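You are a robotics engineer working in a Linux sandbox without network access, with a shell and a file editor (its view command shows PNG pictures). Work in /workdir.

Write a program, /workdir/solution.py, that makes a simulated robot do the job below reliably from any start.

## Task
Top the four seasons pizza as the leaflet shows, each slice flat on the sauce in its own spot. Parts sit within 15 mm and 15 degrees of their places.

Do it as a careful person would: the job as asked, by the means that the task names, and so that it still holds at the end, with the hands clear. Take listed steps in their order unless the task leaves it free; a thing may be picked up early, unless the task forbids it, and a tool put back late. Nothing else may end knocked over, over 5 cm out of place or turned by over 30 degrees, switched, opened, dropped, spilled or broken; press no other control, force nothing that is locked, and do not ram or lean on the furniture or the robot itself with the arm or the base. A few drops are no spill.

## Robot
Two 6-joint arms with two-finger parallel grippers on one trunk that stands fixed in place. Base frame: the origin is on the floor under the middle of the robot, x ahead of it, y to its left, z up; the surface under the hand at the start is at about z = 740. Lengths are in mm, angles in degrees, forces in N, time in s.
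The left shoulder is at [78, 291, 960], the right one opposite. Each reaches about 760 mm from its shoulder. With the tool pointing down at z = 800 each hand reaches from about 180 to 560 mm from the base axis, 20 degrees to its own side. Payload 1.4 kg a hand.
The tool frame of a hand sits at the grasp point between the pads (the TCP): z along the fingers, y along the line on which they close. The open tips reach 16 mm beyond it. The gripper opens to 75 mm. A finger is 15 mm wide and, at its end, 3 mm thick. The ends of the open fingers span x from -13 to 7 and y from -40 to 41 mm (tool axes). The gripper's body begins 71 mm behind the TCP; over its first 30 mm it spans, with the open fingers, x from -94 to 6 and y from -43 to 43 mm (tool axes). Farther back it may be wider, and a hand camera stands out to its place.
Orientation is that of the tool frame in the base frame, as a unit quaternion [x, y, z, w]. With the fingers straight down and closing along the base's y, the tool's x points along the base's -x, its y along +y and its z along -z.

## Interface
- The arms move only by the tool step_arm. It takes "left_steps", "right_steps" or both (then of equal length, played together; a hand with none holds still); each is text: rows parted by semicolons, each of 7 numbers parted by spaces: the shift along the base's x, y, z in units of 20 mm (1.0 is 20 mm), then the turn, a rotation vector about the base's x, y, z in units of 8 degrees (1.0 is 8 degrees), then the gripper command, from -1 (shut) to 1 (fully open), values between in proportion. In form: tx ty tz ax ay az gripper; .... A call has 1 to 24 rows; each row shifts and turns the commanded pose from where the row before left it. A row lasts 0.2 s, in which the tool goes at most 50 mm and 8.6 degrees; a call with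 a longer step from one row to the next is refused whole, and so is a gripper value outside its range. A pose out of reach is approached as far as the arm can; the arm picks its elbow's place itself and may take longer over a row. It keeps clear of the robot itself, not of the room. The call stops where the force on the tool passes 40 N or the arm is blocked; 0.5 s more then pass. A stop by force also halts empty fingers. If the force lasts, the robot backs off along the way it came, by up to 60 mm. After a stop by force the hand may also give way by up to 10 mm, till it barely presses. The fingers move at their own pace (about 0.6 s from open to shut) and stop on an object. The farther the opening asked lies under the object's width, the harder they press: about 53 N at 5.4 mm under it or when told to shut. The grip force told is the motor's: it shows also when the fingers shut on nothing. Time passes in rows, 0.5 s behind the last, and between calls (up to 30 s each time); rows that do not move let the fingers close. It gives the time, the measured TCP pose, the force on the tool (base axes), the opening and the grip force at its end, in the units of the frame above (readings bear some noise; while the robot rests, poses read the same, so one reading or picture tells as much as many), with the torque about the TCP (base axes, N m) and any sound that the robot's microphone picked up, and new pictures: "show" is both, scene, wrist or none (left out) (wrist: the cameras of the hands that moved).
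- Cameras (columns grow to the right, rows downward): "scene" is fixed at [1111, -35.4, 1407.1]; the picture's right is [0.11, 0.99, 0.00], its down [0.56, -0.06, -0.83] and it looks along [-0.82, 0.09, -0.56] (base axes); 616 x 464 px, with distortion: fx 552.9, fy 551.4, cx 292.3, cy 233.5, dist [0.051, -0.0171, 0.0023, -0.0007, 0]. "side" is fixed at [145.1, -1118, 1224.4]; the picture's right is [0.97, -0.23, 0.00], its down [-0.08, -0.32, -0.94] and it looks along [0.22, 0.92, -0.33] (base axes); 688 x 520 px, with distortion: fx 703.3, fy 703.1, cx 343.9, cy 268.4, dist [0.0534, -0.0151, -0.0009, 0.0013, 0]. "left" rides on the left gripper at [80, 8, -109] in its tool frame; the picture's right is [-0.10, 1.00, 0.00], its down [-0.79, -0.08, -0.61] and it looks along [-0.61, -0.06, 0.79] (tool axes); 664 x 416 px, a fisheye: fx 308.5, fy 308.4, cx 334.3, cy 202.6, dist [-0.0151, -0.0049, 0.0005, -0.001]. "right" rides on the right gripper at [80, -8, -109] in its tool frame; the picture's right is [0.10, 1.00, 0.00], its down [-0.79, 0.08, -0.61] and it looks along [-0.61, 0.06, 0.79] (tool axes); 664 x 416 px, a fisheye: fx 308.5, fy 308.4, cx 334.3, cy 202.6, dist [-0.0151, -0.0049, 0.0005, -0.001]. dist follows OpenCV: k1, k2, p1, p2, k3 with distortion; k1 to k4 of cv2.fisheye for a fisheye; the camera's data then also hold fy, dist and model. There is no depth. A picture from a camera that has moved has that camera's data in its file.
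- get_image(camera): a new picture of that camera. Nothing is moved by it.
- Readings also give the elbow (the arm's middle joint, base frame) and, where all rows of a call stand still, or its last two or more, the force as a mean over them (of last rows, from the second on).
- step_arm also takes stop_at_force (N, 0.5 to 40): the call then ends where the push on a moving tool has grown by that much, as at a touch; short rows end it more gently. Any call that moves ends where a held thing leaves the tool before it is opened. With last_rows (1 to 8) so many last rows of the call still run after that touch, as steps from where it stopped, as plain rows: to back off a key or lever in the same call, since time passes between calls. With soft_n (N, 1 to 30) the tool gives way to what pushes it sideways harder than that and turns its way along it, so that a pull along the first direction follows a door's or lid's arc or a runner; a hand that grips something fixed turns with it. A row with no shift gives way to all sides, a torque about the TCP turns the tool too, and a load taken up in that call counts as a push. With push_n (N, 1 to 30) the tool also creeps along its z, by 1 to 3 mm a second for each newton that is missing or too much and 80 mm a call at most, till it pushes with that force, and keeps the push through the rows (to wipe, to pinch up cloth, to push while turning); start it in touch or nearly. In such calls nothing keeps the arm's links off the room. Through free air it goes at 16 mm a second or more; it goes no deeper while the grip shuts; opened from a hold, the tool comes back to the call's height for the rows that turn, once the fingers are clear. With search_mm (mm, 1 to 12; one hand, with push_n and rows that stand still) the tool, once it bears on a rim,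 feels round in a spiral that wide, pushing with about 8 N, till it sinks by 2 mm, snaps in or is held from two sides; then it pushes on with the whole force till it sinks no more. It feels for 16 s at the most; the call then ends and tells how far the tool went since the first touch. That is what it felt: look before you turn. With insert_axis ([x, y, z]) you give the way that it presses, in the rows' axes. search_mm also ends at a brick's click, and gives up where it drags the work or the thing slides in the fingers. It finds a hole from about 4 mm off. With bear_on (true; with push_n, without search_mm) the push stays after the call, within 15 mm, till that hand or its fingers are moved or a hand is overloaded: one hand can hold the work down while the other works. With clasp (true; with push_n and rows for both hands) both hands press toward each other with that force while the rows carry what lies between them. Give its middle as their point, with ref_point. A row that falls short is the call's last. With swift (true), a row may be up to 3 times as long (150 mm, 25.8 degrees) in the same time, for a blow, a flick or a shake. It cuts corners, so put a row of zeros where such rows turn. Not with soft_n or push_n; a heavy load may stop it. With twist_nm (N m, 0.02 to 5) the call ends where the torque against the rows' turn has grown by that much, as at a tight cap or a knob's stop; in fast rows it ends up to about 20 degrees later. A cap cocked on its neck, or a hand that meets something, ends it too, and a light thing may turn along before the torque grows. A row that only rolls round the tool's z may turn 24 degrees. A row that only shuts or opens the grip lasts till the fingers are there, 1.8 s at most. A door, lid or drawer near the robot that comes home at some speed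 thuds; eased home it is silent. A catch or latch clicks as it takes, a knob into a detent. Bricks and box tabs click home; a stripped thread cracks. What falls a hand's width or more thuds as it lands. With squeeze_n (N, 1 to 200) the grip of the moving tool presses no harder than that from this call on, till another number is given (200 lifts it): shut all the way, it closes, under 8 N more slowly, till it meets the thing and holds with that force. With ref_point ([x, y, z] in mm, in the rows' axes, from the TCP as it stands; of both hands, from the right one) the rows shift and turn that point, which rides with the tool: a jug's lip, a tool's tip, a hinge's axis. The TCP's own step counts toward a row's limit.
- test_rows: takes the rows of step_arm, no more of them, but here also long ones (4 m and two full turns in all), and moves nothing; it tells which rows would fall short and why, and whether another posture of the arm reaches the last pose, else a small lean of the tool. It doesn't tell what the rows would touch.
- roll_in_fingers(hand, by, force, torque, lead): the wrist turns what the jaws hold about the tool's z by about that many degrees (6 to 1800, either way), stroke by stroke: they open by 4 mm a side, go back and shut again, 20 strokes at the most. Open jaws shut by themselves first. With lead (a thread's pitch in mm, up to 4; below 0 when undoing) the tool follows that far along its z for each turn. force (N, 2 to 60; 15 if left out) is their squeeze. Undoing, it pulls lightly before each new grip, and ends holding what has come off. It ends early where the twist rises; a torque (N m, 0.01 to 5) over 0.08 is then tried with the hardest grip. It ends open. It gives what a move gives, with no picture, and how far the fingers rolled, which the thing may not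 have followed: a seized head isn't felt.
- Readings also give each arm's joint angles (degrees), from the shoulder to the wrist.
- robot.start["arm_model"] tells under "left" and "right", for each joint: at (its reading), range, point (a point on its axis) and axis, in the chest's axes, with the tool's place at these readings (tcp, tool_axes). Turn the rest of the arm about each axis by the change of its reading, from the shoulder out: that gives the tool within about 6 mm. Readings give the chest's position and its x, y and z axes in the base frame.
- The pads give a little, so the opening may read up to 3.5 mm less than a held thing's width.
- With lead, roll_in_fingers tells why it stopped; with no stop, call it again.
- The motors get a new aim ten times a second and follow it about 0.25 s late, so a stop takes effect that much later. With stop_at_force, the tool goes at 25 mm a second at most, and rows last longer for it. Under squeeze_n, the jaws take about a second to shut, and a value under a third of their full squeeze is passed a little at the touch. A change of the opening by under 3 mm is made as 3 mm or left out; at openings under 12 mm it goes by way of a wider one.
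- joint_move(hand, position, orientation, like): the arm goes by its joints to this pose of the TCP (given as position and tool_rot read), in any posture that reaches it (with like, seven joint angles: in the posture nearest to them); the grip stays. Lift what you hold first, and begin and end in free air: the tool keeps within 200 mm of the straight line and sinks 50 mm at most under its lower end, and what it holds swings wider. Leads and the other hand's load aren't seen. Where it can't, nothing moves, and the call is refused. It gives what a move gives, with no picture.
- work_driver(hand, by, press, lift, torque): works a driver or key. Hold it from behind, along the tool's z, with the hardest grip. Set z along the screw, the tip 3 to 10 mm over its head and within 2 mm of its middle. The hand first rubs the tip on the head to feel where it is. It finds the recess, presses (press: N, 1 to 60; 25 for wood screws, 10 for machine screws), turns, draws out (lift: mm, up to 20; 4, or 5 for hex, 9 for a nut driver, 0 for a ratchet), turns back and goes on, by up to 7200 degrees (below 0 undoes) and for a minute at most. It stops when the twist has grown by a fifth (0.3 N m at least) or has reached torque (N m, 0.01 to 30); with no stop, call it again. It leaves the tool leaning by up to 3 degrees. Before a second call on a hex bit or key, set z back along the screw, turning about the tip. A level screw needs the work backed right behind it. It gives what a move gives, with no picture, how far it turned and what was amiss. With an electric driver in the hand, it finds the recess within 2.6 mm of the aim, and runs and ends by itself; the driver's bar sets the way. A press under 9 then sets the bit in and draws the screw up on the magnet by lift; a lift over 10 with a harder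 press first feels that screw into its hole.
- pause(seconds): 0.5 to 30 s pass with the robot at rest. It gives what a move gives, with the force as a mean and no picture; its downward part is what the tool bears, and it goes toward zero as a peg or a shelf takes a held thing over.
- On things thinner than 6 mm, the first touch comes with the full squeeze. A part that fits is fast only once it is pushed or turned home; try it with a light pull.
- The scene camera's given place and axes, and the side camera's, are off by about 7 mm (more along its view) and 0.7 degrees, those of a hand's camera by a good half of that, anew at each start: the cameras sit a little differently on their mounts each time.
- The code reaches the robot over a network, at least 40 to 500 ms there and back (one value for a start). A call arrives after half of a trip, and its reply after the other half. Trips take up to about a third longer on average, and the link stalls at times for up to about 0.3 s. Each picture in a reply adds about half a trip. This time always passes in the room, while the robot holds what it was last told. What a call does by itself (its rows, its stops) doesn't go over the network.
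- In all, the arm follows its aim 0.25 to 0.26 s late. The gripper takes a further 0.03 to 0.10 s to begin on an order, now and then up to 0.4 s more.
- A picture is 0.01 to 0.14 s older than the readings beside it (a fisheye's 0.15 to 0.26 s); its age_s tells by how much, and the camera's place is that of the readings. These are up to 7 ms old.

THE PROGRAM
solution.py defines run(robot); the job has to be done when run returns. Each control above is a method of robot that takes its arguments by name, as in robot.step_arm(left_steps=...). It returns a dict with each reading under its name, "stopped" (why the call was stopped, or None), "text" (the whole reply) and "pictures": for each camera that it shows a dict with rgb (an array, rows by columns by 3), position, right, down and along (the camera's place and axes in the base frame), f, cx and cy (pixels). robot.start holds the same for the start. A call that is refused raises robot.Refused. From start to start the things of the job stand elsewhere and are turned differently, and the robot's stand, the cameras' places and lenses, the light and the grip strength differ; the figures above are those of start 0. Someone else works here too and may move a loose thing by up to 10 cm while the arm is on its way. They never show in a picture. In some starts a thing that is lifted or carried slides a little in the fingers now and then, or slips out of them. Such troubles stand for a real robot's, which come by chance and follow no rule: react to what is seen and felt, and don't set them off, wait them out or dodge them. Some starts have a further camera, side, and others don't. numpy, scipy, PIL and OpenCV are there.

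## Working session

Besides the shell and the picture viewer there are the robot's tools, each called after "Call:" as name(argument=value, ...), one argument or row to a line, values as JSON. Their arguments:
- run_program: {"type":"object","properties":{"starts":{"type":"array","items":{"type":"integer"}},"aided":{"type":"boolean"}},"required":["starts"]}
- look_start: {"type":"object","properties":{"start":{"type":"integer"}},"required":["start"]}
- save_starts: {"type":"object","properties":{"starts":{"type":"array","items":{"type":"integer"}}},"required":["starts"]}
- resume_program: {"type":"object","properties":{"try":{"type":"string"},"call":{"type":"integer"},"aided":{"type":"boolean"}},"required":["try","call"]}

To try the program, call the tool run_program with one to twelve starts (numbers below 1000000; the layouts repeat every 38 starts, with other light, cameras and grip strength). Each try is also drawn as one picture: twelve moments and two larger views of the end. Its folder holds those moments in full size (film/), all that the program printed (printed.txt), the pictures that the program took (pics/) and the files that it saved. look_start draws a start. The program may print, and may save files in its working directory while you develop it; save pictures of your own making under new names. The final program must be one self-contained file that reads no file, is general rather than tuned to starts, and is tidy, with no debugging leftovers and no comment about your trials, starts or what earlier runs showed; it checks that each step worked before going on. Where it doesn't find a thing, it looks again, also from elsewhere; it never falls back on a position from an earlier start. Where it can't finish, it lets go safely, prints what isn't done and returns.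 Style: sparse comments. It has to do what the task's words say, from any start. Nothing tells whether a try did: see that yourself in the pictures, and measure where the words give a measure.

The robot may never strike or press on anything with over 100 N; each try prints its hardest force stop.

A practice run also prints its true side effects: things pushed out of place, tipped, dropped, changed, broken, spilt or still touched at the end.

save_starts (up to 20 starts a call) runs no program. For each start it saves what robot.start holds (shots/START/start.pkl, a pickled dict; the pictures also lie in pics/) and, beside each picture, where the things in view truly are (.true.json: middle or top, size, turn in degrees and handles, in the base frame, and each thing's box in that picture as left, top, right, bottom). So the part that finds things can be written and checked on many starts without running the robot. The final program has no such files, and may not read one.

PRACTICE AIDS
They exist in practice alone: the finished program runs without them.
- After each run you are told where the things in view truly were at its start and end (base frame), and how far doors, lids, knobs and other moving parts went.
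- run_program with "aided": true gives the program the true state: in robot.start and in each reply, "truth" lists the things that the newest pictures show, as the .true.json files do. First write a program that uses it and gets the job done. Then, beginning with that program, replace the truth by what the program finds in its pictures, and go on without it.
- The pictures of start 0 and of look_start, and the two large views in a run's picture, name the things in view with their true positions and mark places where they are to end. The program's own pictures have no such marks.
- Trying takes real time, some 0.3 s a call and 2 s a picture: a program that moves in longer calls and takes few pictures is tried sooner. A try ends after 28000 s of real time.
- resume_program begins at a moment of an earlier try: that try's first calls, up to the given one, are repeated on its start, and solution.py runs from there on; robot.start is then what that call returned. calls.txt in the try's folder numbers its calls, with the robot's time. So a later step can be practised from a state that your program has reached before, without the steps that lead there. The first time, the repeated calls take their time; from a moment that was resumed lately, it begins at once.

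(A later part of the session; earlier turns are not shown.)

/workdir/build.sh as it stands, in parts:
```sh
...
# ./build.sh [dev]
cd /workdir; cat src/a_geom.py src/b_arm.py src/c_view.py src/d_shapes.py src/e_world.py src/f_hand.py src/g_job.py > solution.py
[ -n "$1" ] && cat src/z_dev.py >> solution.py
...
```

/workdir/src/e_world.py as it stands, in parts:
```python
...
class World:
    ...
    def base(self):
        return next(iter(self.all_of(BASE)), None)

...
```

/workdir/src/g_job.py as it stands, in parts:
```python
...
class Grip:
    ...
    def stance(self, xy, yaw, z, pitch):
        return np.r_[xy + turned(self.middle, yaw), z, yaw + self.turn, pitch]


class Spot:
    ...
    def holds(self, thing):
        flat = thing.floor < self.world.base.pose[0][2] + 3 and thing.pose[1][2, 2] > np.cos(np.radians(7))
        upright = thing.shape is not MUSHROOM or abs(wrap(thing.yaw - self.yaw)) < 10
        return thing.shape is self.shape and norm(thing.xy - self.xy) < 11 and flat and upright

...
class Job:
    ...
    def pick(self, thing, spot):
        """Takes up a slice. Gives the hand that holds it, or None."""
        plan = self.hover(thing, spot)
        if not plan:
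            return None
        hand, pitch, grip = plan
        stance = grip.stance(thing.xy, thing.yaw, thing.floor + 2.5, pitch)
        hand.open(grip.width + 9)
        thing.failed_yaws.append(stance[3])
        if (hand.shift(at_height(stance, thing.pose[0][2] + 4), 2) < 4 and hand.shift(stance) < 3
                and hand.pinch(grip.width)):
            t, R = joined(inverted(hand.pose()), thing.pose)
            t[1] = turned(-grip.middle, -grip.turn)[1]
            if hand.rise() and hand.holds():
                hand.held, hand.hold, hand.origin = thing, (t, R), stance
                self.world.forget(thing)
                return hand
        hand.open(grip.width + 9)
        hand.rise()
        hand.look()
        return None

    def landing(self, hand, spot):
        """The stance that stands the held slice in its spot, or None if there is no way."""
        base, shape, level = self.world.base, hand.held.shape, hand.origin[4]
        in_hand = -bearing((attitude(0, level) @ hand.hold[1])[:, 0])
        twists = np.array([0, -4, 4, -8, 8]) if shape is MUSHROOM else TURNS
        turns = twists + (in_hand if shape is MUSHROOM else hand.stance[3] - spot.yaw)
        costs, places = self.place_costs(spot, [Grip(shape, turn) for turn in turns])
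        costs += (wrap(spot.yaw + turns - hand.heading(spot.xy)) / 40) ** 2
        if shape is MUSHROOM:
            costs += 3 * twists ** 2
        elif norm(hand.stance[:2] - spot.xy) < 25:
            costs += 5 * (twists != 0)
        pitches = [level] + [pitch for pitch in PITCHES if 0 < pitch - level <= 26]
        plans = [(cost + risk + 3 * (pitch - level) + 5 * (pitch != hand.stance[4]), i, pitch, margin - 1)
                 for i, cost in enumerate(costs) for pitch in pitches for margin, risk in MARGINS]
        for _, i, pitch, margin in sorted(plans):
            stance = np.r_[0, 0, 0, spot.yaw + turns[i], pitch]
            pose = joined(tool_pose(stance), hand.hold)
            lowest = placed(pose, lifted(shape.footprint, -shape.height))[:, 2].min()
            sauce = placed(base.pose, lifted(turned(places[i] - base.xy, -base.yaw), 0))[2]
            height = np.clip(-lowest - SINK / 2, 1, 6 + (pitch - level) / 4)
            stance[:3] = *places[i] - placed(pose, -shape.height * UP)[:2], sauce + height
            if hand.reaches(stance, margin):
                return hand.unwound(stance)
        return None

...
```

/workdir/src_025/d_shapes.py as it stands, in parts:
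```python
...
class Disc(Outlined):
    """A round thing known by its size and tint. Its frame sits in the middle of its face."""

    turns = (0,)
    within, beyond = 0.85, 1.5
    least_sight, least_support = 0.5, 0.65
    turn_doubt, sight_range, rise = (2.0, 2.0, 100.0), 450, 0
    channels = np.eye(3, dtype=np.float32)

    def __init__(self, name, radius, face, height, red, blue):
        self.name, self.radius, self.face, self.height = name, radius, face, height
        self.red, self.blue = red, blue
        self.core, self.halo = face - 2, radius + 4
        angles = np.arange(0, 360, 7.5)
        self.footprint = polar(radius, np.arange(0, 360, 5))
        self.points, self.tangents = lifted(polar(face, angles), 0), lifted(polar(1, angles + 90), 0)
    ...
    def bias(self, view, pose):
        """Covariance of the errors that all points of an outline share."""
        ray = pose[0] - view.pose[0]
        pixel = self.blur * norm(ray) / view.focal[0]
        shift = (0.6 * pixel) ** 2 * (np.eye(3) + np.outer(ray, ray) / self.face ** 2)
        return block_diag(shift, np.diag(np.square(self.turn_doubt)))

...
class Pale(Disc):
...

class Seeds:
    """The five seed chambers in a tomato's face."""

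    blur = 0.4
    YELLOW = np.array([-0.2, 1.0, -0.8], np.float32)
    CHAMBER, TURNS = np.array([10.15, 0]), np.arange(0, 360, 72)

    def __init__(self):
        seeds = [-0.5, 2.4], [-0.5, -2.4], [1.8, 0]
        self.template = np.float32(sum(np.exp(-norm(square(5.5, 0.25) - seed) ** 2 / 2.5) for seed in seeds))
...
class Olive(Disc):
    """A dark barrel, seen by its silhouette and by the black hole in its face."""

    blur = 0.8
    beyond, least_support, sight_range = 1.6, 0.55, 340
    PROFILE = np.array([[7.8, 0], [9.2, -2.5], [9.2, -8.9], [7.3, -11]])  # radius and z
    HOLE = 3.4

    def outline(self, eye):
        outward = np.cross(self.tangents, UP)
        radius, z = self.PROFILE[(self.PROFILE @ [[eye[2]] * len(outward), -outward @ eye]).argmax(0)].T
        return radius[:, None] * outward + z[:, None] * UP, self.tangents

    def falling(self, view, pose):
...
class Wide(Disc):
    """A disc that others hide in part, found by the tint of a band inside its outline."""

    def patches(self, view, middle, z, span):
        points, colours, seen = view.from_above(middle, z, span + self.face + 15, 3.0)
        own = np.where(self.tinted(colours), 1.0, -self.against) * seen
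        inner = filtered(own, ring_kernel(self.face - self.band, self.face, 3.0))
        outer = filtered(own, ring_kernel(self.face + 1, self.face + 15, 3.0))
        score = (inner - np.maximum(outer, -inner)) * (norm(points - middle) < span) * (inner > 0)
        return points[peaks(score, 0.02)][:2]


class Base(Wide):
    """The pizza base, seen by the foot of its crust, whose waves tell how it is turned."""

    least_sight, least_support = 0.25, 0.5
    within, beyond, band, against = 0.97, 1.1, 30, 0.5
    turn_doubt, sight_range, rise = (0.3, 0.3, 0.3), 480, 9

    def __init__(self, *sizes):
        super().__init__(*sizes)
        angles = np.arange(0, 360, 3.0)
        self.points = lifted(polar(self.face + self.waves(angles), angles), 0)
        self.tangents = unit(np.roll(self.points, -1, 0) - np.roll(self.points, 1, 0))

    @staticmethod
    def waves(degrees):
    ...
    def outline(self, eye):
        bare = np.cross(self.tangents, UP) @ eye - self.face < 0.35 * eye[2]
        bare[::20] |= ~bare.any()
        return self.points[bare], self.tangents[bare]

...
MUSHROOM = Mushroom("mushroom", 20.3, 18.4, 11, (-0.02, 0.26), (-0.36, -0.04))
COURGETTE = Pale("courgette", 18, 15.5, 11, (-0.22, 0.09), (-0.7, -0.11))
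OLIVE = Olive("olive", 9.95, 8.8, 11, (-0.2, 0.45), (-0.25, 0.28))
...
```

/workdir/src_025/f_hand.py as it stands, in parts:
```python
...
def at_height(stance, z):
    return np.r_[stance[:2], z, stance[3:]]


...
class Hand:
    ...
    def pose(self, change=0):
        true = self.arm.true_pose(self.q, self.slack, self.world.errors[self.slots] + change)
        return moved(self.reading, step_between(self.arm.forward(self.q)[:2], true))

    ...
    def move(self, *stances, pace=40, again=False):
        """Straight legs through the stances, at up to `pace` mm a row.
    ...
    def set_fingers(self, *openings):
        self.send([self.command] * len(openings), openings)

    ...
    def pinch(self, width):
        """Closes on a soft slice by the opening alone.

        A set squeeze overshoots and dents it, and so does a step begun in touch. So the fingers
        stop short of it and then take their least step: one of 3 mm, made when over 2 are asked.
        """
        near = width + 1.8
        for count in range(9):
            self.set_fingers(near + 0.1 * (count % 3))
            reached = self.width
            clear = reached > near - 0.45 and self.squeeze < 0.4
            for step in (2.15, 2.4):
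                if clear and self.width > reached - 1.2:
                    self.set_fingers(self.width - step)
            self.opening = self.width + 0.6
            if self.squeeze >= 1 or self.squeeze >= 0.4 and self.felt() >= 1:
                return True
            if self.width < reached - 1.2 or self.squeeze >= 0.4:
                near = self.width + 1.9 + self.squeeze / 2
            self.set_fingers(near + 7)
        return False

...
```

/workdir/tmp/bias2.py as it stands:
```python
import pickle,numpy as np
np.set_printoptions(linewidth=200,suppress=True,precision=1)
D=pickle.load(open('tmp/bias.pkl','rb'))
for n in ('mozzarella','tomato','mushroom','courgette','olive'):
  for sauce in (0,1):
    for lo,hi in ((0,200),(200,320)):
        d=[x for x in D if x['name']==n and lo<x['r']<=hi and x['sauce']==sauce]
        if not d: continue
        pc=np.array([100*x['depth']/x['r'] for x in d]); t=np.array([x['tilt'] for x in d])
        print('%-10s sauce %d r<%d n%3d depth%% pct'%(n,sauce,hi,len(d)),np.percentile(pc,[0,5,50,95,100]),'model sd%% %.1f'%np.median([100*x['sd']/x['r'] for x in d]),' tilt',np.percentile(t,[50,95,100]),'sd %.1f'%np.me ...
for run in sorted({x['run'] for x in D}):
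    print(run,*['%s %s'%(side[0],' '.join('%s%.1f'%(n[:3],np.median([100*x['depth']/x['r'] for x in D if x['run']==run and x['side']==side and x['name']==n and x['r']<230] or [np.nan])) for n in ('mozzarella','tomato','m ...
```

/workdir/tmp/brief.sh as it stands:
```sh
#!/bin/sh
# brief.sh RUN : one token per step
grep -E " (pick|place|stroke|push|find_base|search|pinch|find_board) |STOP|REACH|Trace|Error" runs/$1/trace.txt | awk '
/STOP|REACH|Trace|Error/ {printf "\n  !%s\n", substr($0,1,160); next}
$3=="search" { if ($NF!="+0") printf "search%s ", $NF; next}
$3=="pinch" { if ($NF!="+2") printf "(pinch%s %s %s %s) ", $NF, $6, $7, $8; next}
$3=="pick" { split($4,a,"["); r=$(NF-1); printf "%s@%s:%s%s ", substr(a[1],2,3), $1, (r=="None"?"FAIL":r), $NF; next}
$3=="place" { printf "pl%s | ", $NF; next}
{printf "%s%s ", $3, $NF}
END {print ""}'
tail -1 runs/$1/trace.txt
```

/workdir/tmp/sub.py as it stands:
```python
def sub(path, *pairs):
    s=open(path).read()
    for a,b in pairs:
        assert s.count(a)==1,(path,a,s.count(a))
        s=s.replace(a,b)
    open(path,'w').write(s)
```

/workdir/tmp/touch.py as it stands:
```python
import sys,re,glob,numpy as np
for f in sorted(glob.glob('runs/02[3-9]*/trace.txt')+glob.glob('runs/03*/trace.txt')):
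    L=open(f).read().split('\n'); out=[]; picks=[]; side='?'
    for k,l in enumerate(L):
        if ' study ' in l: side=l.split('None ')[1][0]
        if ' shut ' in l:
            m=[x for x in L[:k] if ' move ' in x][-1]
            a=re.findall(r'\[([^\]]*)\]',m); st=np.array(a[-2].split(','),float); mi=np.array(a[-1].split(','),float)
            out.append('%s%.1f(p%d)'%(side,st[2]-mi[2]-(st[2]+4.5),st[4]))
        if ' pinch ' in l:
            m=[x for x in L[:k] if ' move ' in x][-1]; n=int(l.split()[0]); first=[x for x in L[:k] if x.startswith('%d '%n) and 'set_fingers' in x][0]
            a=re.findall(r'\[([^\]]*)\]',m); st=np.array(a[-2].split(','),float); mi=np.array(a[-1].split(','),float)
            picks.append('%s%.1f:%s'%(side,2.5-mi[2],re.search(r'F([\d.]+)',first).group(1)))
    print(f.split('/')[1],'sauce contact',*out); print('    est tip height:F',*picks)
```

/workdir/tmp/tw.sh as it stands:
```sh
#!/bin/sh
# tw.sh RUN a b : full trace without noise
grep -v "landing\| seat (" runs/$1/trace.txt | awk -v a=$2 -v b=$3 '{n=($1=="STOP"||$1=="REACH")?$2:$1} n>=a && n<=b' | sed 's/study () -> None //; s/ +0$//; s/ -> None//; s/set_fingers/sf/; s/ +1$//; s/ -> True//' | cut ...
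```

```bash
cd /workdir; python3 tmp/touch.py; python3 tmp/bias2.py; sh tmp/brief.sh 025_start5; sh tmp/brief.sh 025_start31
```

```text
023_start11 sauce contact R0.2(p31)
    est tip height:F R1.6:0.0 L3.6:0.1 L2.9:0.0 L2.7:0.0 L2.4:0.0 L1.6:0.0 L2.8:0.0 L2.7:0.0 L1.6:0.0 R2.9:0.0 R3.3:1.1 R2.9:0.0 R3.0:0.1 R2.6:0.0 R2.6:0.0 R1.8:0.0 R2.3:0.1
023_start37 sauce contact R1.1(p14) L1.0(p14) L0.7(p14) L1.4(p14) L1.0(p14) L1.1(p14)
    est tip height:F R2.1:0.0 L3.2:0.0 L2.7:0.1
024_start30 sauce contact L0.9(p26) R0.6(p36) R-0.1(p14) L0.2(p14) L1.6(p14)
    est tip height:F R2.9:0.4 L2.4:0.0 L3.0:0.0 L2.6:0.1 L1.8:0.0 L2.4:0.0 L2.5:0.0 R3.4:0.4 R3.9:0.0 R4.2:0.0 R2.6:0.1 R2.3:0.0 R3.2:0.2 R3.2:0.1 L2.1:0.0 R2.7:0.2 L2.3:0.0 L1.9:0.1 R2.4:0.0 R2.7:0.0 L3.8:0.0 L2.1:0.0 R2.6:0.1 L2.1:0.0 L2.2:0.4 R2.8:0.0 L2.2:0.1 L3.4:0.0 R3.0:0.0 L2.8:0.0 R2.9:0.2 L2.6:0.5
024_start37 sauce contact R-1.8(p20) L1.1(p14) L1.0(p14) L0.6(p14) L1.4(p14)
    est tip height:F R1.4:0.3 L3.0:0.1 L2.6:0.3 L2.8:0.1 L3.0:0.1 L2.8:0.1 L3.4:1.0 L2.8:0.2 R2.9:0.1 R2.8:0.3 R2.6:0.0 R2.6:0.5 R2.8:0.1 R2.2:0.4 R1.7:0.5
025_start15 sauce contact L0.3(p31) L1.1(p14) L0.7(p14)
    est tip height:F R2.7:0.0 L2.9:0.1 L2.7:0.1 L2.7:0.0 L3.1:0.0 L2.9:1.1 L3.1:0.0 L3.2:0.5 R2.5:0.1 R2.6:0.1 R3.1:0.0 R2.2:0.0 R3.0:0.0 R2.7:0.1 R3.4:0.5 L3.2:0.1
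025_start28 sauce contact R-0.3(p14) R0.5(p14) L0.7(p20) R0.7(p14) R0.8(p14) R0.5(p14) R1.7(p14) R0.9(p14) R0.5(p14) R0.9(p14)
    est tip height:F R2.0:0.2 L2.0:0.2 L2.7:0.1 L3.1:0.1 L3.0:0.0 L2.2:0.1 L2.5:0.0 R3.7:0.0 R3.7:0.0 R2.8:0.1 R2.5:0.0 R2.0:0.1 R2.4:0.0 R3.0:0.0
025_start31 sauce contact R1.0(p31)
    est tip height:F R2.5:0.1 L3.0:0.1 L2.9:0.0 L1.9:0.1 L1.9:0.2 L3.4:0.1 L2.4:0.1 R3.6:0.0 R3.6:0.0 R3.6:0.0 R2.2:0.1 R2.4:0.1 R2.2:0.0 L2.9:0.1 L2.6:0.1 R1.6:0.1 L3.7:0.0 L2.3:0.2
025_start5 sauce contact L0.8(p14) R0.1(p14)
    est tip height:F R2.9:0.1 L3.3:0.9 L2.0:0.1 L3.0:0.7 L2.7:0.0 L3.5:0.2 L3.3:0.3 L3.0:0.2 R3.4:0.1 R4.0:0.7 R3.4:0.1 R3.7:0.6 R3.3:0.1 R2.7:0.1 R2.5:0.2 R2.9:0.1 R3.0:0.0 R3.1:0.2
mozzarella sauce 0 r<200 n  8 depth% pct [-1.1 -1.  -0.4  0.2  0.4] model sd% 0.8  tilt [0.8 2.  2.1] sd 2.9 lat [0.3 0.8]
mozzarella sauce 0 r<320 n  5 depth% pct [-1.  -1.  -0.8  0.2  0.4] model sd% 1.5  tilt [1.  1.3 1.4] sd 2.9 lat [0.6 0.9]
mozzarella sauce 1 r<200 n214 depth% pct [-4.8 -2.4 -0.4  1.1  3.6] model sd% 0.8  tilt [ 1.1  6.3 13. ] sd 2.9 lat [0.5 2.5]
mozzarella sauce 1 r<320 n 87 depth% pct [-4.4 -3.4 -0.9  0.9  2.7] model sd% 1.3  tilt [1.2 2.6 3.4] sd 3.0 lat [0.8 1.8]
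tomato     sauce 0 r<200 n 92 depth% pct [-1.6 -0.9 -0.   0.6  1.9] model sd% 1.5  tilt [0.4 0.9 1.1] sd 3.4 lat [0.7 1.7]
tomato     sauce 0 r<320 n 36 depth% pct [-1.5 -1.2 -0.   2.3  9.7] model sd% 2.2  tilt [ 0.6  7.2 30.2] sd 4.1 lat [ 0.8 10.5]
tomato     sauce 1 r<200 n295 depth% pct [-3.4 -1.7 -0.2  0.9  3.2] model sd% 1.4  tilt [0.4 1.3 2.8] sd 3.2 lat [0.5 1.7]
tomato     sauce 1 r<320 n320 depth% pct [-5.1 -0.8  0.6  2.1  3.2] model sd% 2.2  tilt [0.7 1.8 7.4] sd 3.4 lat [0.8 2.9]
mushroom   sauce 0 r<200 n102 depth% pct [-1.8 -0.1  0.7  1.8  2.8] model sd% 1.1  tilt [0.5 2.2 3.3] sd 3.0 lat [0.2 2.1]
mushroom   sauce 0 r<320 n227 depth% pct [-3.8 -1.1  0.2  1.5  2.8] model sd% 1.8  tilt [0.8 2.1 4.6] sd 3.0 lat [0.4 4.6]
mushroom   sauce 1 r<200 n257 depth% pct [-3.4 -1.4 -0.4  0.8  2.9] model sd% 1.2  tilt [1.  1.7 2.3] sd 2.9 lat [0.6 1.3]
mushroom   sauce 1 r<320 n324 depth% pct [-6.8 -2.6 -1.1  0.3  3.3] model sd% 1.7  tilt [1.1 2.  3.4] sd 2.9 lat [0.7 2.3]
courgette  sauce 0 r<200 n 35 depth% pct [0.1 0.5 0.8 1.6 1.9] model sd% 1.1  tilt [0.3 1.8 2.8] sd 2.9 lat [0.4 1.6]
courgette  sauce 0 r<320 n 22 depth% pct [-3.4 -1.   0.1  1.3  2.5] model sd% 1.7  tilt [1.3 3.2 3.8] sd 3.2 lat [0.8 2.8]
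courgette  sauce 1 r<200 n309 depth% pct [-9.2 -1.5  1.1  1.9  4.6] model sd% 1.1  tilt [0.7 4.  7.3] sd 3.0 lat [0.5 1.6]
courgette  sauce 1 r<320 n179 depth% pct [-8.8 -6.  -3.1  1.1  1.7] model sd% 1.6  tilt [1.5 4.8 8. ] sd 3.0 lat [0.7 2.5]
olive      sauce 0 r<200 n106 depth% pct [-2.5 -1.5  0.1  1.6  5.5] model sd% 2.9  tilt [1.3 5.2 7.6] sd 3.6 lat [0.4 1.9]
olive      sauce 0 r<320 n 90 depth% pct [-1.9 -0.4  0.5  2.6  4.6] model sd% 5.0  tilt [ 3.9  9.4 12.7] sd 4.4 lat [0.5 3.8]
olive      sauce 1 r<200 n271 depth% pct [-7.6 -1.1  0.8  4.3 11. ] model sd% 2.9  tilt [ 2.7 12.  17.4] sd 3.7 lat [0.5 1.3]
olive      sauce 1 r<320 n133 depth% pct [-0.8  0.2  2.5  6.  10.3] model sd% 4.5  tilt [ 8.  16.  17.5] sd 4.9 lat [0.7 2.6]
023_start11 l moz-0.3 tom-0.6 mus-0.2 cou-0.7 oli1.8 r moz0.1 tom-0.1 mus-0.1 cou1.0 oli-0.1
023_start37 l moz0.5 tom-0.0 mus0.5 counan olinan r moz-1.3 tomnan musnan cou1.5 oli2.6
024_start30 l moz-0.5 tom-0.3 mus-0.1 cou1.1 oli0.8 r moz-0.6 tom0.2 mus-0.8 cou0.9 oli1.2
024_start37 l moz-1.4 tom0.1 mus0.4 counan oli1.7 r moz-0.3 tom0.1 mus-0.4 cou1.1 oli0.0
025_start15 l moz-1.1 tom-0.2 mus0.3 cou1.2 oli1.1 r moz-0.1 tom0.6 mus-0.6 cou1.5 oli0.3
025_start28 l moz-0.9 tom-0.1 mus0.1 cou-8.7 oli1.6 r moz-0.2 tom0.3 mus-0.8 cou0.9 oli0.9
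025_start31 l moz-0.9 tom-0.0 mus-0.6 cou-2.1 oli1.0 r moz-0.1 tom1.2 mus-1.1 cou0.7 oli0.6
025_start5 l moz-0.4 tom0.0 mus0.4 counan olinan r moz-0.7 tom0.4 mus-0.6 cou1.2 oli0.3
search+10 find_base+14 find_board+4 
  !   STOP 25 stopped in row 9 (left hand): the held thing left the tool; the commanded pose is now the measured one
stroke+9 find_base+4 stroke+12 find_base+3 moz@47:R+9 pl+11 | (pinch+4 True w43.3 F1.1) tom@67:FAIL+19 tom@86:FAIL+10 tom@96:L+14 pl+10 | (pinch+6 True w38.6 F1.2) tom@120:L+12 pl+9 | (pinch+5 True w38.0 F1.3) tom@141:L+15 pl+8 | mus@164:L+10 pl+11 | (pinch+3 True w33.6 F1.6) mus@185:L+9 pl+12 | (pinch+6 True w33.2 F1.7) mus@206:L+12 pl+10 | cou@228:R+10 pl+12 | search+3 (pinch+10 True w42.4 F1.2) cou@253:FAIL+22 cou@275:FAIL+14 (pinch+5 True w34.8 F2.4) cou@289:R+12 pl+8 | cou@309:R+8 pl+10 | (pinch+5 True w18.2 F1.4) oli@327:R+11 pl+10 | oli@348:R+8 pl+11 | oli@367:R+8 pl+9 | (pinch+23 True w23.0 F1.2) oli@384:FAIL+35 (pinch+3 True w19.0 F1.3) oli@419:R+9 pl+9 | oli@437:FAIL+3 
OK 3 3 3 2 6/1 3/4 1/3 4 2 4 2 1 2 2 yaw -89
search+4 find_base+7 find_board+4 stroke+11 find_base+3 (pinch+10 True w44.1 F1.4) moz@26:R+17 pl+10 | tom@53:L+10 pl+14 | tom@77:L+9 pl+20 | search+9 (pinch+3 True w38.2 F1.2) tom@115:L+10 pl+11 | mus@136:L+9 pl+8 | mus@153:L+9 pl+16 | mus@178:L+8 pl+10 | (pinch+3 True w35.5 F1.1) cou@196:R+13 pl+10 | search+3 cou@222:R+10 pl+13 | (pinch+6 True w34.7 F2.2) cou@245:R+13 pl+9 | (pinch+8 True w16.8 F1.8) oli@267:R+18 pl+12 | (pinch+6 True w18.3 F1.2) oli@297:R+12 pl+13 | (pinch+8 True w17.2 F1.4) oli@322:R+15 pl+11 | (pinch+5 True w19.1 F1.1) oli@348:L+12 pl+10 | oli@370:L+9 pl+9 | cou@388:R+9 pl+14 | oli@411:L+13 pl+11 | (pinch+8 True w17.2 F1.0) oli@435:L+14 pl+8 | push+7 find_base+3 
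OK 3 5 4 2 4/0 2/0 1/0 2 1 5 4 1 2 1 yaw -87
```

```bash
cd /workdir; sh tmp/tw.sh 025_start5 67 96 130; echo ....; sh tmp/tw.sh 025_start5 253 300 130; echo ....; sh tmp/tw.sh 025_start5 384 425 130
```

```text
67 118s R tom(-3,-2,0) mus(-3,-3,-0,-1) mus(-4,-3,0,-2) bas(-6,-3,0,-0) moz(-6,-3,1)
67 118s search ((L R) f) (toma[212, 368, 752] toma[382, 253, 755] toma[485, 292, 755] mush[471, 190, 755] mush[391, 188, 755] mush
67 118s plan_transfer (toma[382, 253, 755] spot[34, 34] (L R)) -> (L 14 g20) 
67 123s move ([300,-420,900,0,0]) [0.1,-1.2,1.3]
68 126s move ([382.1,252.6,792.0,-4.0,14.0] [382.1,252.6,777.0,-4.0,14.0]) [2.9,-4.0,7.0]
71 127s L tom(-3,-3,0) mus(-3,-3,0,-1) mus(-4,-3,0,-2) boa bas(-7,-3,0,-0) moz(-6,-3,1)
71 127s plan_transfer (toma[382, 252, 755] spot[34, 34] (L)) -> (L 14 g20) 
71 130s move ([381.9,251.9,759.1,-3.8,14.0]) [0.6,-1.2,3.9]
72 131s move ([381.9,251.9,759.1,-3.8,14.0]) [2.0,-0.3,4.8]
73 132s move ([381.9,251.9,759.1,-3.8,14.0]) [2.2,-0.9,3.0]
74 133s move ([381.9,251.9,759.1,-3.8,14.0]) [0.1,-0.8,1.5]
71 133s shift ([381.9,251.9,759.1,-3.8,14.0] 2) -> 1.7  +4
75 135s move ([381.9,251.9,746.6,-3.8,14.0]) [0.3,-0.0,-0.8]
75 135s shift ([381.9,251.9,746.6,-3.8,14.0]) -> 0.8 
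76 136s sf (41.3) w41.0 F0.9
77 137s sf (41.6) w41.0 F0.8
78 138s sf (50.3) w50.0 F0.1
79 139s sf (43.4) w43.3 F1.1
76 139s pinch (39.5) w43.3 F1.1 +4
80 141s move ([381.9,251.9,792.0,-3.8,14.0]) [0.7,-1.3,4.4]
81 142s sf (43.9) w43.0 F0.1
82 144s sf (43.9) w43.0 F0.0
83 145s sf (48.5) w48.0 F0.1
86 146s L tom(-3,-2,0) mus(-3,-3,0,-1) mus(-4,-3,0,-2) boa bas(-7,-3,0,-0) moz(-6,-3,1)
67 146s pick (toma[382, 253, 755] spot[34, 34])  +19
86 146s search ((L R) f) (toma[213, 368, 752] toma[382, 252, 755] toma[485, 291, 755] mush[471, 189, 755] mush[391, 188, 755] mush
86 146s plan_transfer (toma[485, 291, 755] spot[34, 34] (L R)) -> (L 14 g-30) 
86 149s move ([484.8,291.0,792.0,5.2,14.0] [484.8,291.0,777.0,5.2,14.0]) [1.9,1.7,3.5]
89 151s L tom(-2,-4,0) mus(-3,-4,-0,-1)
89 151s plan_transfer (toma[485, 291, 755] spot[34, 34] (L)) -> (L 14 g-30) 
89 154s move ([484.6,290.7,759.2,5.4,14.0]) [1.8,-0.8,1.0]
90 155s move ([484.6,290.7,759.2,5.4,14.0]) [-0.9,0.1,-0.9]
89 155s shift ([484.6,290.7,759.2,5.4,14.0] 2) -> 1.3  +2
91 157s move ([484.6,290.7,746.7,5.4,14.0]) [-1.2,-0.7,-7.1]
92 158s move ([484.6,290.7,746.7,5.4,14.0]) [-1.2,-0.5,-6.9]
91 158s shift ([484.6,290.7,746.7,5.4,14.0]) -> 7.1  +2
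93 160s move ([484.6,290.7,792.0,5.4,14.0]) [0.1,-0.2,1.5]
96 161s L tom(-2,-4,0) mus(-3,-4,-0,-1)
86 161s pick (toma[485, 291, 755] spot[34, 34])  +10
96 161s search ((L R) f) (toma[213, 367, 752] toma[382, 252, 755] toma[485, 291, 755] mush[471, 189, 755] mush[391, 188, 755] mush
96 161s plan_transfer (toma[213, 367, 752] spot[34, 34] (L R)) -> (L -12 g10) 
96 168s move ([212.9,367.5,792.0,20.6,-12.0] [212.9,367.5,777.0,20.6,-12.0]) [0.5,-1.7,1.4]
96 197s pick (toma[213, 367, 752] spot[34, 34]) -> L  +14
....
253 434s R oli(-8,-4,1) boa bas(-6,-3,0,-0) moz(-6,-3,1) tom(-6,-4,1) tom(-5,-3,1) tom(-5,-4,0) mus(-6,-4,1,-0) mus(-6,-3,1,-1) mu
253 434s plan_transfer (cour[380, -392, 755] spot[-37, -75] (R L)) -> (R 14 g-20) 
253 437s move ([379.5,-391.9,792.0,-19.8,14.0] [379.5,-391.9,777.0,-19.8,14.0]) [0.3,-1.4,-1.2]
256 439s R oli(-8,-4,1) oli(-9,-3,0) cou(-8,-4,-0)
256 439s plan_transfer (cour[380, -392, 755] spot[-37, -75] (R)) -> (R 14 g-20) 
256 441s move ([379.7,-392.0,758.9,-19.8,14.0]) [0.9,-0.1,0.7]
256 441s shift ([379.7,-392.0,758.9,-19.8,14.0] 2) -> 1.2 
257 443s move ([379.7,-392.0,746.4,-19.8,14.0]) [-0.3,-0.4,-1.5]
258 444s move ([379.7,-392.0,746.4,-19.8,14.0]) [-0.2,0.0,-1.5]
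257 444s shift ([379.7,-392.0,746.4,-19.8,14.0]) -> 1.5  +2
259 445s sf (37.8) w38.2 F0.7
260 446s sf (38.8) w38.2 F0.2
261 447s sf (44.8) w45.0 F0.0
262 448s sf (37.9) w38.2 F0.7
263 450s sf (38.8) w38.2 F0.5
264 451s sf (47.4) w47.2 F0.0
265 452s sf (40.6) w40.3 F0.8
266 453s sf (40.9) w40.3 F0.6
267 454s sf (49.5) w49.3 F0.0
268 455s sf (42.5) w42.4 F1.2
259 455s pinch (36.0) w42.4 F1.2 +10
269 457s move ([379.7,-392.0,792.0,-19.8,14.0]) [-1.4,-0.4,1.3]
270 458s sf (43.0) w42.2 F0.0
271 459s sf (43.0) w42.2 F0.0
272 460s sf (45.0) w45.4 F0.0
275 462s R oli(-8,-4,1) boa oli(-9,-3,1) cou(-8,-4,-0)
253 462s pick (cour[380, -392, 755] spot[-37, -75])  +22
275 462s search ((R L) f) (oliv[408, -311, 756] oliv[307, -315, 755] oliv[257, -316, 755] oliv[357, -312, 756] cour[380, -392, 755
275 462s plan_transfer (cour[380, -392, 755] spot[-37, -75] (R L)) -> (R 14 g10) 
275 466s move ([379.9,-391.9,792.0,10.4,14.0] [379.9,-391.9,777.0,10.4,14.0]) [1.3,0.6,1.1]
278 467s R oli(-8,-4,1) boa moz(-6,-3,1) mus(-6,-4,1,-0) oli(-9,-2,0) oli(-8,-3,0) mus(-6,-3,1,-1) cou(-6,-2,0) cou(-8,-4,-0)
278 467s plan_transfer (cour[380, -392, 755] spot[-37, -75] (R)) -> (R 14 g10) 
278 470s move ([380.0,-391.7,759.0,10.4,14.0]) [2.7,0.1,1.8]
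279 471s move ([380.0,-391.7,759.0,10.4,14.0]) [0.9,-1.5,0.3]
278 471s shift ([380.0,-391.7,759.0,10.4,14.0] 2) -> 1.8  +2
280 472s move ([380.0,-391.7,746.5,10.4,14.0]) [-0.7,-0.0,-0.9]
280 472s shift ([380.0,-391.7,746.5,10.4,14.0]) -> 1.2 
281 473s sf (37.8) w38.3 F0.1
282 474s sf (36.2) w35.4 F1.7
281 474s pinch (36.0) w35.4 F1.7 +2
283 476s move ([380.0,-391.7,792.0,10.4,14.0]) [0.6,-0.2,-0.1]
284 478s sf (36.0) w35.3 F0.1
285 478s sf (36.0) w35.3 F0.1
286 480s sf (45.0) w45.4 F0.0
289 481s R oli(-8,-4,1) boa moz(-6,-3,1) mus(-6,-4,1,0) oli(-9,-2,0) oli(-8,-3,0) mus(-6,-3,1,-1) mus(-5,-4,0,-0) cou(-6,-3,0) cou
275 481s pick (cour[380, -392, 755] spot[-37, -75])  +14
289 481s search ((R L) f) (oliv[408, -311, 756] oliv[307, -313, 755] oliv[257, -315, 755] oliv[358, -312, 755] cour[379, -391, 755
289 481s plan_transfer (cour[379, -391, 755] spot[-37, -75] (R L)) -> (R 14 g-50) 
289 486s move ([379.4,-391.5,792.0,-49.5,14.0] [379.4,-391.5,777.0,-49.5,14.0]) [1.0,-0.3,2.2]
292 487s R oli(-8,-4,0) oli(-8,-3,0) cou(-8,-4,0) cou(-10,-3,-0)
292 487s plan_transfer (cour[379, -392, 755] spot[-37, -75] (R)) -> (R 14 g-50) 
292 490s move ([379.2,-391.6,759.1,-49.7,14.0]) [2.0,-0.9,1.4]
293 491s move ([379.2,-391.6,759.1,-49.7,14.0]) [-1.0,0.0,0.1]
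292 491s shift ([379.2,-391.6,759.1,-49.7,14.0] 2) -> 1.0  +2
294 493s move ([379.2,-391.6,746.6,-49.7,14.0]) [0.1,-0.2,-1.2]
294 493s shift ([379.2,-391.6,746.6,-49.7,14.0]) -> 1.3 
295 494s sf (37.8) w37.4 F0.6
296 495s sf (38.0) w37.4 F0.1
297 496s sf (44.8) w44.4 F0.1
298 498s sf (37.9) w37.4 F0.2
299 499s sf (35.2) w34.8 F2.4
295 499s pinch (36.0) w34.8 F2.4 +5
300 501s move ([379.2,-391.6,792.0,-49.7,14.0]) [-0.2,0.3,-0.6]
289 501s pick (cour[379, -391, 755] spot[-37, -75]) -> R  +12
....
384 633s R bas(-6,-3,0,-0) moz(-6,-3,1) tom(-6,-4,1) tom(-5,-4,1) tom(-5,-5,1) mus(-6,-4,1,-0) mus(-6,-4,1,-1) mus(-6,-4,1,-0) cou
384 633s search ((R L) f) (oliv[257, -314, 755])(spot[-78, 31])
384 633s plan_transfer (oliv[257, -314, 755] spot[-78, 31] (R L)) -> (R 14 g80) 
384 637s move ([257.4,-314.0,792.0,79.8,14.0] [257.4,-314.0,777.0,79.8,14.0]) [-0.3,-0.2,-1.4]
387 638s R boa oli(-8,-2,0)
387 638s plan_transfer (oliv[258, -314, 755] spot[-78, 31] (R)) -> (R 14 g80) 
387 641s move ([257.5,-314.0,759.2,79.7,14.0]) [0.8,0.5,1.0]
387 641s shift ([257.5,-314.0,759.2,79.7,14.0] 2) -> 1.4 
388 642s move ([257.5,-314.0,746.7,79.7,14.0]) [1.8,-0.1,-0.5]
389 643s move ([257.5,-314.0,746.7,79.7,14.0]) [1.5,-0.4,-0.5]
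388 643s shift ([257.5,-314.0,746.7,79.7,14.0]) -> 1.6  +2
390 644s sf (21.7) w21.6 F0.0
391 646s sf (19.5) w18.6 F0.7
392 647s sf (19.2) w18.6 F0.4
393 648s sf (27.7) w27.6 F0.0
394 649s sf (20.8) w20.6 F0.4
395 650s sf (21.2) w20.6 F0.4
396 652s sf (29.7) w29.6 F0.2
397 653s sf (22.9) w22.6 F0.5
398 654s sf (23.2) w22.6 F0.2
399 655s sf (29.7) w29.6 F0.0
400 657s sf (22.7) w22.7 F0.1
401 658s sf (20.6) w19.7 F0.1
402 660s sf (28.6) w28.7 F0.1
403 661s sf (21.8) w21.7 F0.7
404 662s sf (22.3) w21.7 F0.4
405 663s sf (30.8) w30.7 F0.0
406 664s sf (24.0) w23.9 F0.9
407 665s sf (24.5) w23.9 F0.3
408 667s sf (30.8) w30.8 F0.0
409 668s sf (23.8) w23.8 F0.0
410 670s sf (21.7) w20.8 F0.0
411 671s sf (29.7) w29.8 F0.1
412 672s sf (22.8) w23.0 F1.2
390 672s pinch (19.9) w23.0 F1.2 +23
413 674s move ([257.5,-314.0,792.0,79.7,14.0]) [0.1,-0.5,1.1]
414 675s sf (23.6) w22.8 F0.0
415 676s sf (23.6) w22.8 F0.0
416 677s sf (28.9) w28.8 F0.0
419 679s R boa oli(-9,-1,0)
384 679s pick (oliv[257, -314, 755] spot[-78, 31])  +35
419 679s search ((R L) f) (oliv[258, -314, 755])(spot[-78, 31])
419 679s plan_transfer (oliv[258, -314, 755] spot[-78, 31] (R L)) -> (R 14 g-70) 
419 685s move ([257.7,-313.9,792.0,-70.5,14.0] [257.7,-313.9,777.0,-70.5,14.0]) [0.5,-1.0,-0.4]
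422 687s R oli(-9,-1,0)
422 687s plan_transfer (oliv[258, -314, 755] spot[-78, 31] (R)) -> (R 14 g-70) 
422 689s move ([257.8,-313.9,759.3,-70.4,14.0]) [1.2,-0.8,-0.6]
422 689s shift ([257.8,-313.9,759.3,-70.4,14.0] 2) -> 1.6 
423 690s move ([257.8,-313.9,746.8,-70.4,14.0]) [0.7,-0.6,-0.6]
423 690s shift ([257.8,-313.9,746.8,-70.4,14.0]) -> 1.1 
424 691s sf (21.7) w21.8 F0.2
425 692s sf (19.7) w19.0 F0.7
424 693s pinch (19.9) w19.0 F1.3 +3
419 695s pick (oliv[258, -314, 755] spot[-78, 31]) -> R  +9
```

```bash
cd /workdir; cat > tmp/e27.py <<'EOF'
import sys; sys.path.insert(0,'tmp')
from sub import sub
sub('src/d_shapes.py',
('''    turn_doubt, sight_range, rise = (2.0, 2.0, 100.0), 450, 0
''','''    size_doubt, turn_doubt = 0.008, (2.0, 2.0, 100.0)
    sight_range, rise = 450, 0
'''),
('''        shift = (0.6 * pixel) ** 2 * (np.eye(3) + np.outer(ray, ray) / self.face ** 2)
''','''        size = (0.6 * pixel / self.face) ** 2 + self.size_doubt ** 2
        shift = (0.6 * pixel) ** 2 * np.eye(3) + size * np.outer(ray, ray)
'''),
('''class Seeds:
''','''class Courgette(Pale):
    size_doubt = 0.035  # its skin may pass for part of its face


class Seeds:
'''),
('''    blur = 0.8
    beyond, least_support''','''    blur, turn_doubt = 0.8, (7.0, 7.0, 100.0)
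    beyond, least_support'''),
('''    turn_doubt, sight_range, rise = (0.3, 0.3, 0.3), 480, 9
''','''    turn_doubt, sight_range, rise = (0.3, 0.3, 0.3), 480, 9
'''),
('''    """A disc that others hide in part, found by the tint of a band inside its outline."""

''','''    """A disc that others hide in part, found by the tint of a band inside its outline."""

    size_doubt = 0

'''),
('COURGETTE = Pale("courgette", 18, 15.5,','COURGETTE = Courgette("courgette", 18, 15.35,'),
('[[7.8, 0], [9.2, -2.5], [9.2, -8.9], [7.3, -11]]','[[7.7, 0], [9.1, -2.5], [9.1, -8.9], [7.2, -11]]'),
)
sub('src/f_hand.py',
('''        near = width + 1.8
        for count in range(9):
            self.set_fingers(near + 0.1 * (count % 3))
            reached = self.width
''','''        near, raised = width + 1.8, False
        for count in range(9):
            self.set_fingers(near + 0.1 * (count % 3))
            reached = self.width
            if self.squeeze >= 0.55 and reached > width + 1.2 and not raised:  # the tips rub on the tray
                self.set_fingers(near + 7)
                raised = self.move(at_height(self.stance, self.stance[2] + 2), pace=15)
                continue
'''))
sub('src/g_job.py',
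('''        flat = thing.floor < self.world.base.pose[0][2] + 3 and thing.pose[1][2, 2] > np.cos(np.radians(7))
''','''        flat = thing.floor < self.world.base.pose[0][2] + 3.5 and thing.pose[1][2, 2] > np.cos(np.radians(9))
'''),
('''thing.yaw, thing.floor + 2.5, pitch)
''','''thing.yaw, thing.floor + 4 - abs(pitch - 14) / 25, pitch)
'''),
('1, 6 + (pitch - level) / 4)','1, 8 + (pitch - level) / 4)'))
EOF
python3 tmp/e27.py && ./build.sh dev; time python3 tmp/rp.py 025_start31 | tail -32 | cut -c1-200
```

```text
1832 solution.py
245 445s study () -> None R boa(-8,-1,-1) bas(-6,-2,0,-0) moz(-6,-2,1) tom(-6,-2,1) mus(-6,-1,1,0) mus(-6,-1,1,-0) cou(-6,-1,0) cou(-6,-1,0) +0
248 450s study () -> None R bas(-6,-1,0,-0) oli(-5,-2,0) cou(-6,-1,0) cou(-6,-1,0) oli(-5,-2,0) cou(-6,-0,-0) +0
261 470s study () -> None R boa(-8,-1,-1) bas(-6,-1,0,-0) moz(-6,-2,1) tom(-6,-1,1) mus(-6,-1,1,0) cou(-6,-1,0) Hcou(-4,-2,1) +0
267 479s study () -> None R boa(-8,-1,-1) bas(-6,-1,0,-0) moz(-6,-2,1) tom(-6,-1,1) tom(-6,-1,1) mus(-6,-1,1,0) mus(-6,-1,1,1) cou(-6,-0,-0) cou(-6,-1,0) cou(-5,-1,0) +0
270 485s study () -> None R boa oli(-5,-2,0) bas(-6,-1,0,-0) mus(-6,-1,1,0) oli(-5,-2,0) oli(-5,-1,0) cou(-6,-1,0) cou(-5,-1,0) +0
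273 492s study () -> None R boa oli(-5,-2,0) bas(-6,-1,0,-0) oli(-5,-2,0) mus(-5,-1,1,0) mus(-6,-1,1,1) oli(-5,-1,0) oli(-5,-2,0) +0
288 516s study () -> None R boa(-8,-1,-1) bas(-6,-2,0,-0) moz(-6,-2,1) tom(-6,-2,1) tom(-6,-2,1) mus(-6,-2,1,0) mus(-6,-1,1,0) mus(-7,-2,1,1) cou(-7,-2,1) cou(-6,-2,0) cou(2,1,-6) Holi(-5,-2,0) +0
297 528s study () -> None R boa(-8,-1,-1) bas(-6,-1,0,-0) moz(-6,-2,1) tom(-6,-1,1) tom(-6,-1,1) mus(-6,-1,1,0) mus(-6,-1,1,-0) mus(-7,-1,1,1) cou(-6,-2,1) cou(-1,-0,-4) oli(-5,-1,0) +0
300 535s study () -> None R boa oli(-7,-2,0) moz(-6,-2,1) tom(-6,-2,1) mus(-6,-2,1,0) mus(-6,-2,1,-0) cou(-7,-2,1) cou(-6,-2,0) cou(-6,-2,0) +0
312 556s study () -> None R bas(-6,-2,0,-0) moz(-6,-2,1) tom(-6,-2,1) tom(-6,-2,1) tom(-6,-2,1) mus(-6,-2,1,0) mus(-7,-2,1,1) cou(-6,-2,1) oli(-5,-2,0) Holi(-6,-2,0) +0
322 570s study () -> None R bas(-6,-2,-0,-0) moz(-6,-2,1) tom(-5,-3,1) tom(-6,-2,1) tom(-6,-2,1) mus(-6,-2,1,0) mus(-7,-2,1,1) cou(-5,-2,1) oli(-5,-2,0) oli(-5,-2,0) +0
325 577s study () -> None R boa oli(-6,-2,0) oli(-6,-2,0) cou(-7,-2,1) cou(-6,-2,0) +0
340 600s study () -> None R bas(-6,-2,-0,-0) moz(-6,-2,1) tom(-5,-3,1) tom(-6,-2,1) mus(-6,-2,1,0) mus(-6,-2,1,-0) mus(-7,-2,1,1) cou(-7,-2,1) cou(-6,-2,0) cou(-5,-2,1) oli(-6,-2,0) Holi(-6,-2,0) +0
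348 610s study () -> None R boa(-8,-2,-1) bas(-6,-2,-0,-0) moz(-6,-2,1) tom(-5,-3,1) tom(-6,-2,1) tom(-6,-2,1) mus(-6,-2,1,0) mus(-6,-2,1,-0) mus(-7,-1,1,1) cou(-5,-2,1) oli(-6,-2,0) oli(-5,-2,0) oli(
352 621s study () -> None L boa(-8,-2,-1) bas(-6,-2,-0,-0) moz(-6,-2,1) tom(-6,-3,1) tom(-6,-2,1) mus(-6,-2,1,0) mus(-6,-2,1,-0) mus(-7,-2,1,1) cou(-7,-2,1) cou(-6,-2,0) cou(-6,-2,1) oli(-6,-2,0) oli(
363 636s study () -> None L boa(-8,-2,-1) bas(-6,-2,-0,-0) moz(-7,-2,1) tom(-7,-2,1) tom(-6,-2,1) mus(-7,-2,1,-1) mus(-7,-2,1,-0) mus(-7,-2,1,-0) cou(-7,-1,1) cou(-6,-1,0) cou(-7,-2,1) oli(-6,-2,1) ol
370 645s study () -> None L boa(-8,-2,-1) bas(-6,-2,-0,-0) moz(-7,-2,1) tom(-7,-2,1) tom(-6,-2,1) mus(-7,-2,1,-1) mus(-7,-2,1,-0) mus(-7,-2,1,1) cou(-7,-1,1) cou(-6,-1,0) cou(-7,-2,1) oli(-6,-2,1) oli
374 654s study () -> None L oli(-6,-2,0) +0
382 670s study () -> None L bas(-6,-2,-0,-1) tom(-7,-2,1) tom(-6,-2,1) mus(-7,-2,1,-1) cou(-7,-1,1) cou(-6,-1,1) oli(-6,-2,1) oli(-6,-2,0) oli(-6,-2,0) Holi(-7,-2,1) +0
388 678s study () -> None L boa(-8,-2,-1) bas(-6,-2,-0,-1) moz(-7,-2,1) tom(-7,-2,1) tom(-6,-2,1) tom(-6,-2,1) mus(-7,-2,1,-1) cou(-7,-1,1) cou(-6,-1,1) oli(-6,-2,1) oli(-6,-2,0) oli(-6,-2,0) oli(-5,-
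392 688s study () -> None R boa(-8,-2,-1) bas(-6,-2,0,-1) moz(-7,-2,1) tom(-7,-2,1) tom(-6,-2,1) cou(-7,-1,1) cou(-6,-1,1) cou(-7,-2,1) oli(-6,-2,0) oli(-6,-2,1) +0
400 699s study () -> None R boa(-8,-2,-1) bas(-6,-2,0,-1) moz(-7,-2,1) cou(-7,-1,1) oli(-6,-2,0) oli(-6,-2,0) oli(-6,-2,1) Hcou(-5,-3,1) +0
411 714s study () -> None R boa(-7,-1,-1) bas(-6,-1,0,-1) moz(-7,-2,1) tom(-7,-2,1) tom(-6,-2,1) cou(-7,-1,1) cou(-7,-2,1) oli(-6,-1,1) oli(-6,-2,0) oli(-6,-2,1) cou(-5,-2,0) +0
415 724s study () -> None L bas(-6,-1,0,-1) moz(-7,-2,1) tom(-6,-2,1) mus(-7,-2,1,-1) mus(-7,-2,1,-0) mus(-7,-2,1,-0) cou(-7,-1,1) cou(-7,-2,1) oli(-6,-2,1) oli(-6,-1,1) oli(-6,-2,0) oli(-6,-2,1) cou(
427 739s study () -> None L bas(-6,-1,0,-1) moz(-7,-2,1) tom(-6,-2,1) mus(-7,-2,1,-1) mus(-7,-2,1,-0) mus(-7,-2,1,-0) cou(-7,-1,1) cou(-7,-2,1) oli(-6,-2,1) oli(-6,-2,1) cou(-6,-2,0) Holi(-6,-3,0) +0
435 750s study () -> None L bas(-6,-1,0,-1) moz(-7,-2,1) tom(-6,-2,1) mus(-7,-2,1,-1) mus(-7,-2,1,-0) mus(-7,-2,1,-0) cou(-7,-1,1) cou(-7,-2,1) oli(-6,-2,1) oli(-6,-2,1) cou(-6,-2,0) oli(-5,-2,0) +0
438 757s study () -> None L bas(-6,-1,0,-1) moz(-7,-3,1) tom(-7,-2,1) tom(-6,-3,1) mus(-7,-2,1,-1) mus(-7,-2,1,-0) mus(-7,-2,1,-0) cou(-7,-1,1) cou(-7,-2,1) oli(-6,-2,1) oli(-6,-2,1) oli(-6,-2,1) oli(
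452 776s study () -> None L bas(-5,-2,0,-1) moz(-5,-3,1) tom(-5,-2,1) mus(-5,-2,1,0) mus(-5,-2,1,1) mus(-6,-2,1,1) cou(-5,-2,1) cou(-5,-2,1) oli(-5,-3,1) oli(-6,-2,1) oli(-5,-3,1) Holi(-6,-2,1) +0
457 783s study () -> None L bas(-5,-3,0,-1) moz(-5,-3,1) tom(-5,-2,1) tom(-5,-3,1) mus(-5,-2,1,0) mus(-5,-2,1,1) mus(-5,-2,1,1) cou(-5,-2,1) cou(-5,-2,1) oli(-5,-3,1) oli(-5,-2,1) oli(-5,-3,1) oli(-6,
460 789s study () -> None L boa(-7,-2,-1) bas(-5,-3,0,-1) moz(-5,-3,1) tom(-5,-2,1) tom(-5,-2,1) mus(-5,-2,1,0) mus(-5,-2,1,0) mus(-5,-2,1,0) cou(-5,-2,1) cou(-5,-3,1) oli(-5,-3,1) oli(-4,-2,1) cou(-5
470 808s forget_base () -> None  +0
470 808s study () -> None L boa(-7,-2,-1) bas(-6,-2,0,-1) moz(-6,-2,1) tom(-6,-3,1) tom(-5,-2,0) mus(-7,-2,1,-0) mus(-7,-1,1,0) mus(-7,-1,1,0) cou(-7,-1,1) cou(-7,-2,1) oli(-6,-2,1) oli(-5,-2,0) cou(-
real	0m46.718s
user	0m48.035s
sys	0m2.345s
```

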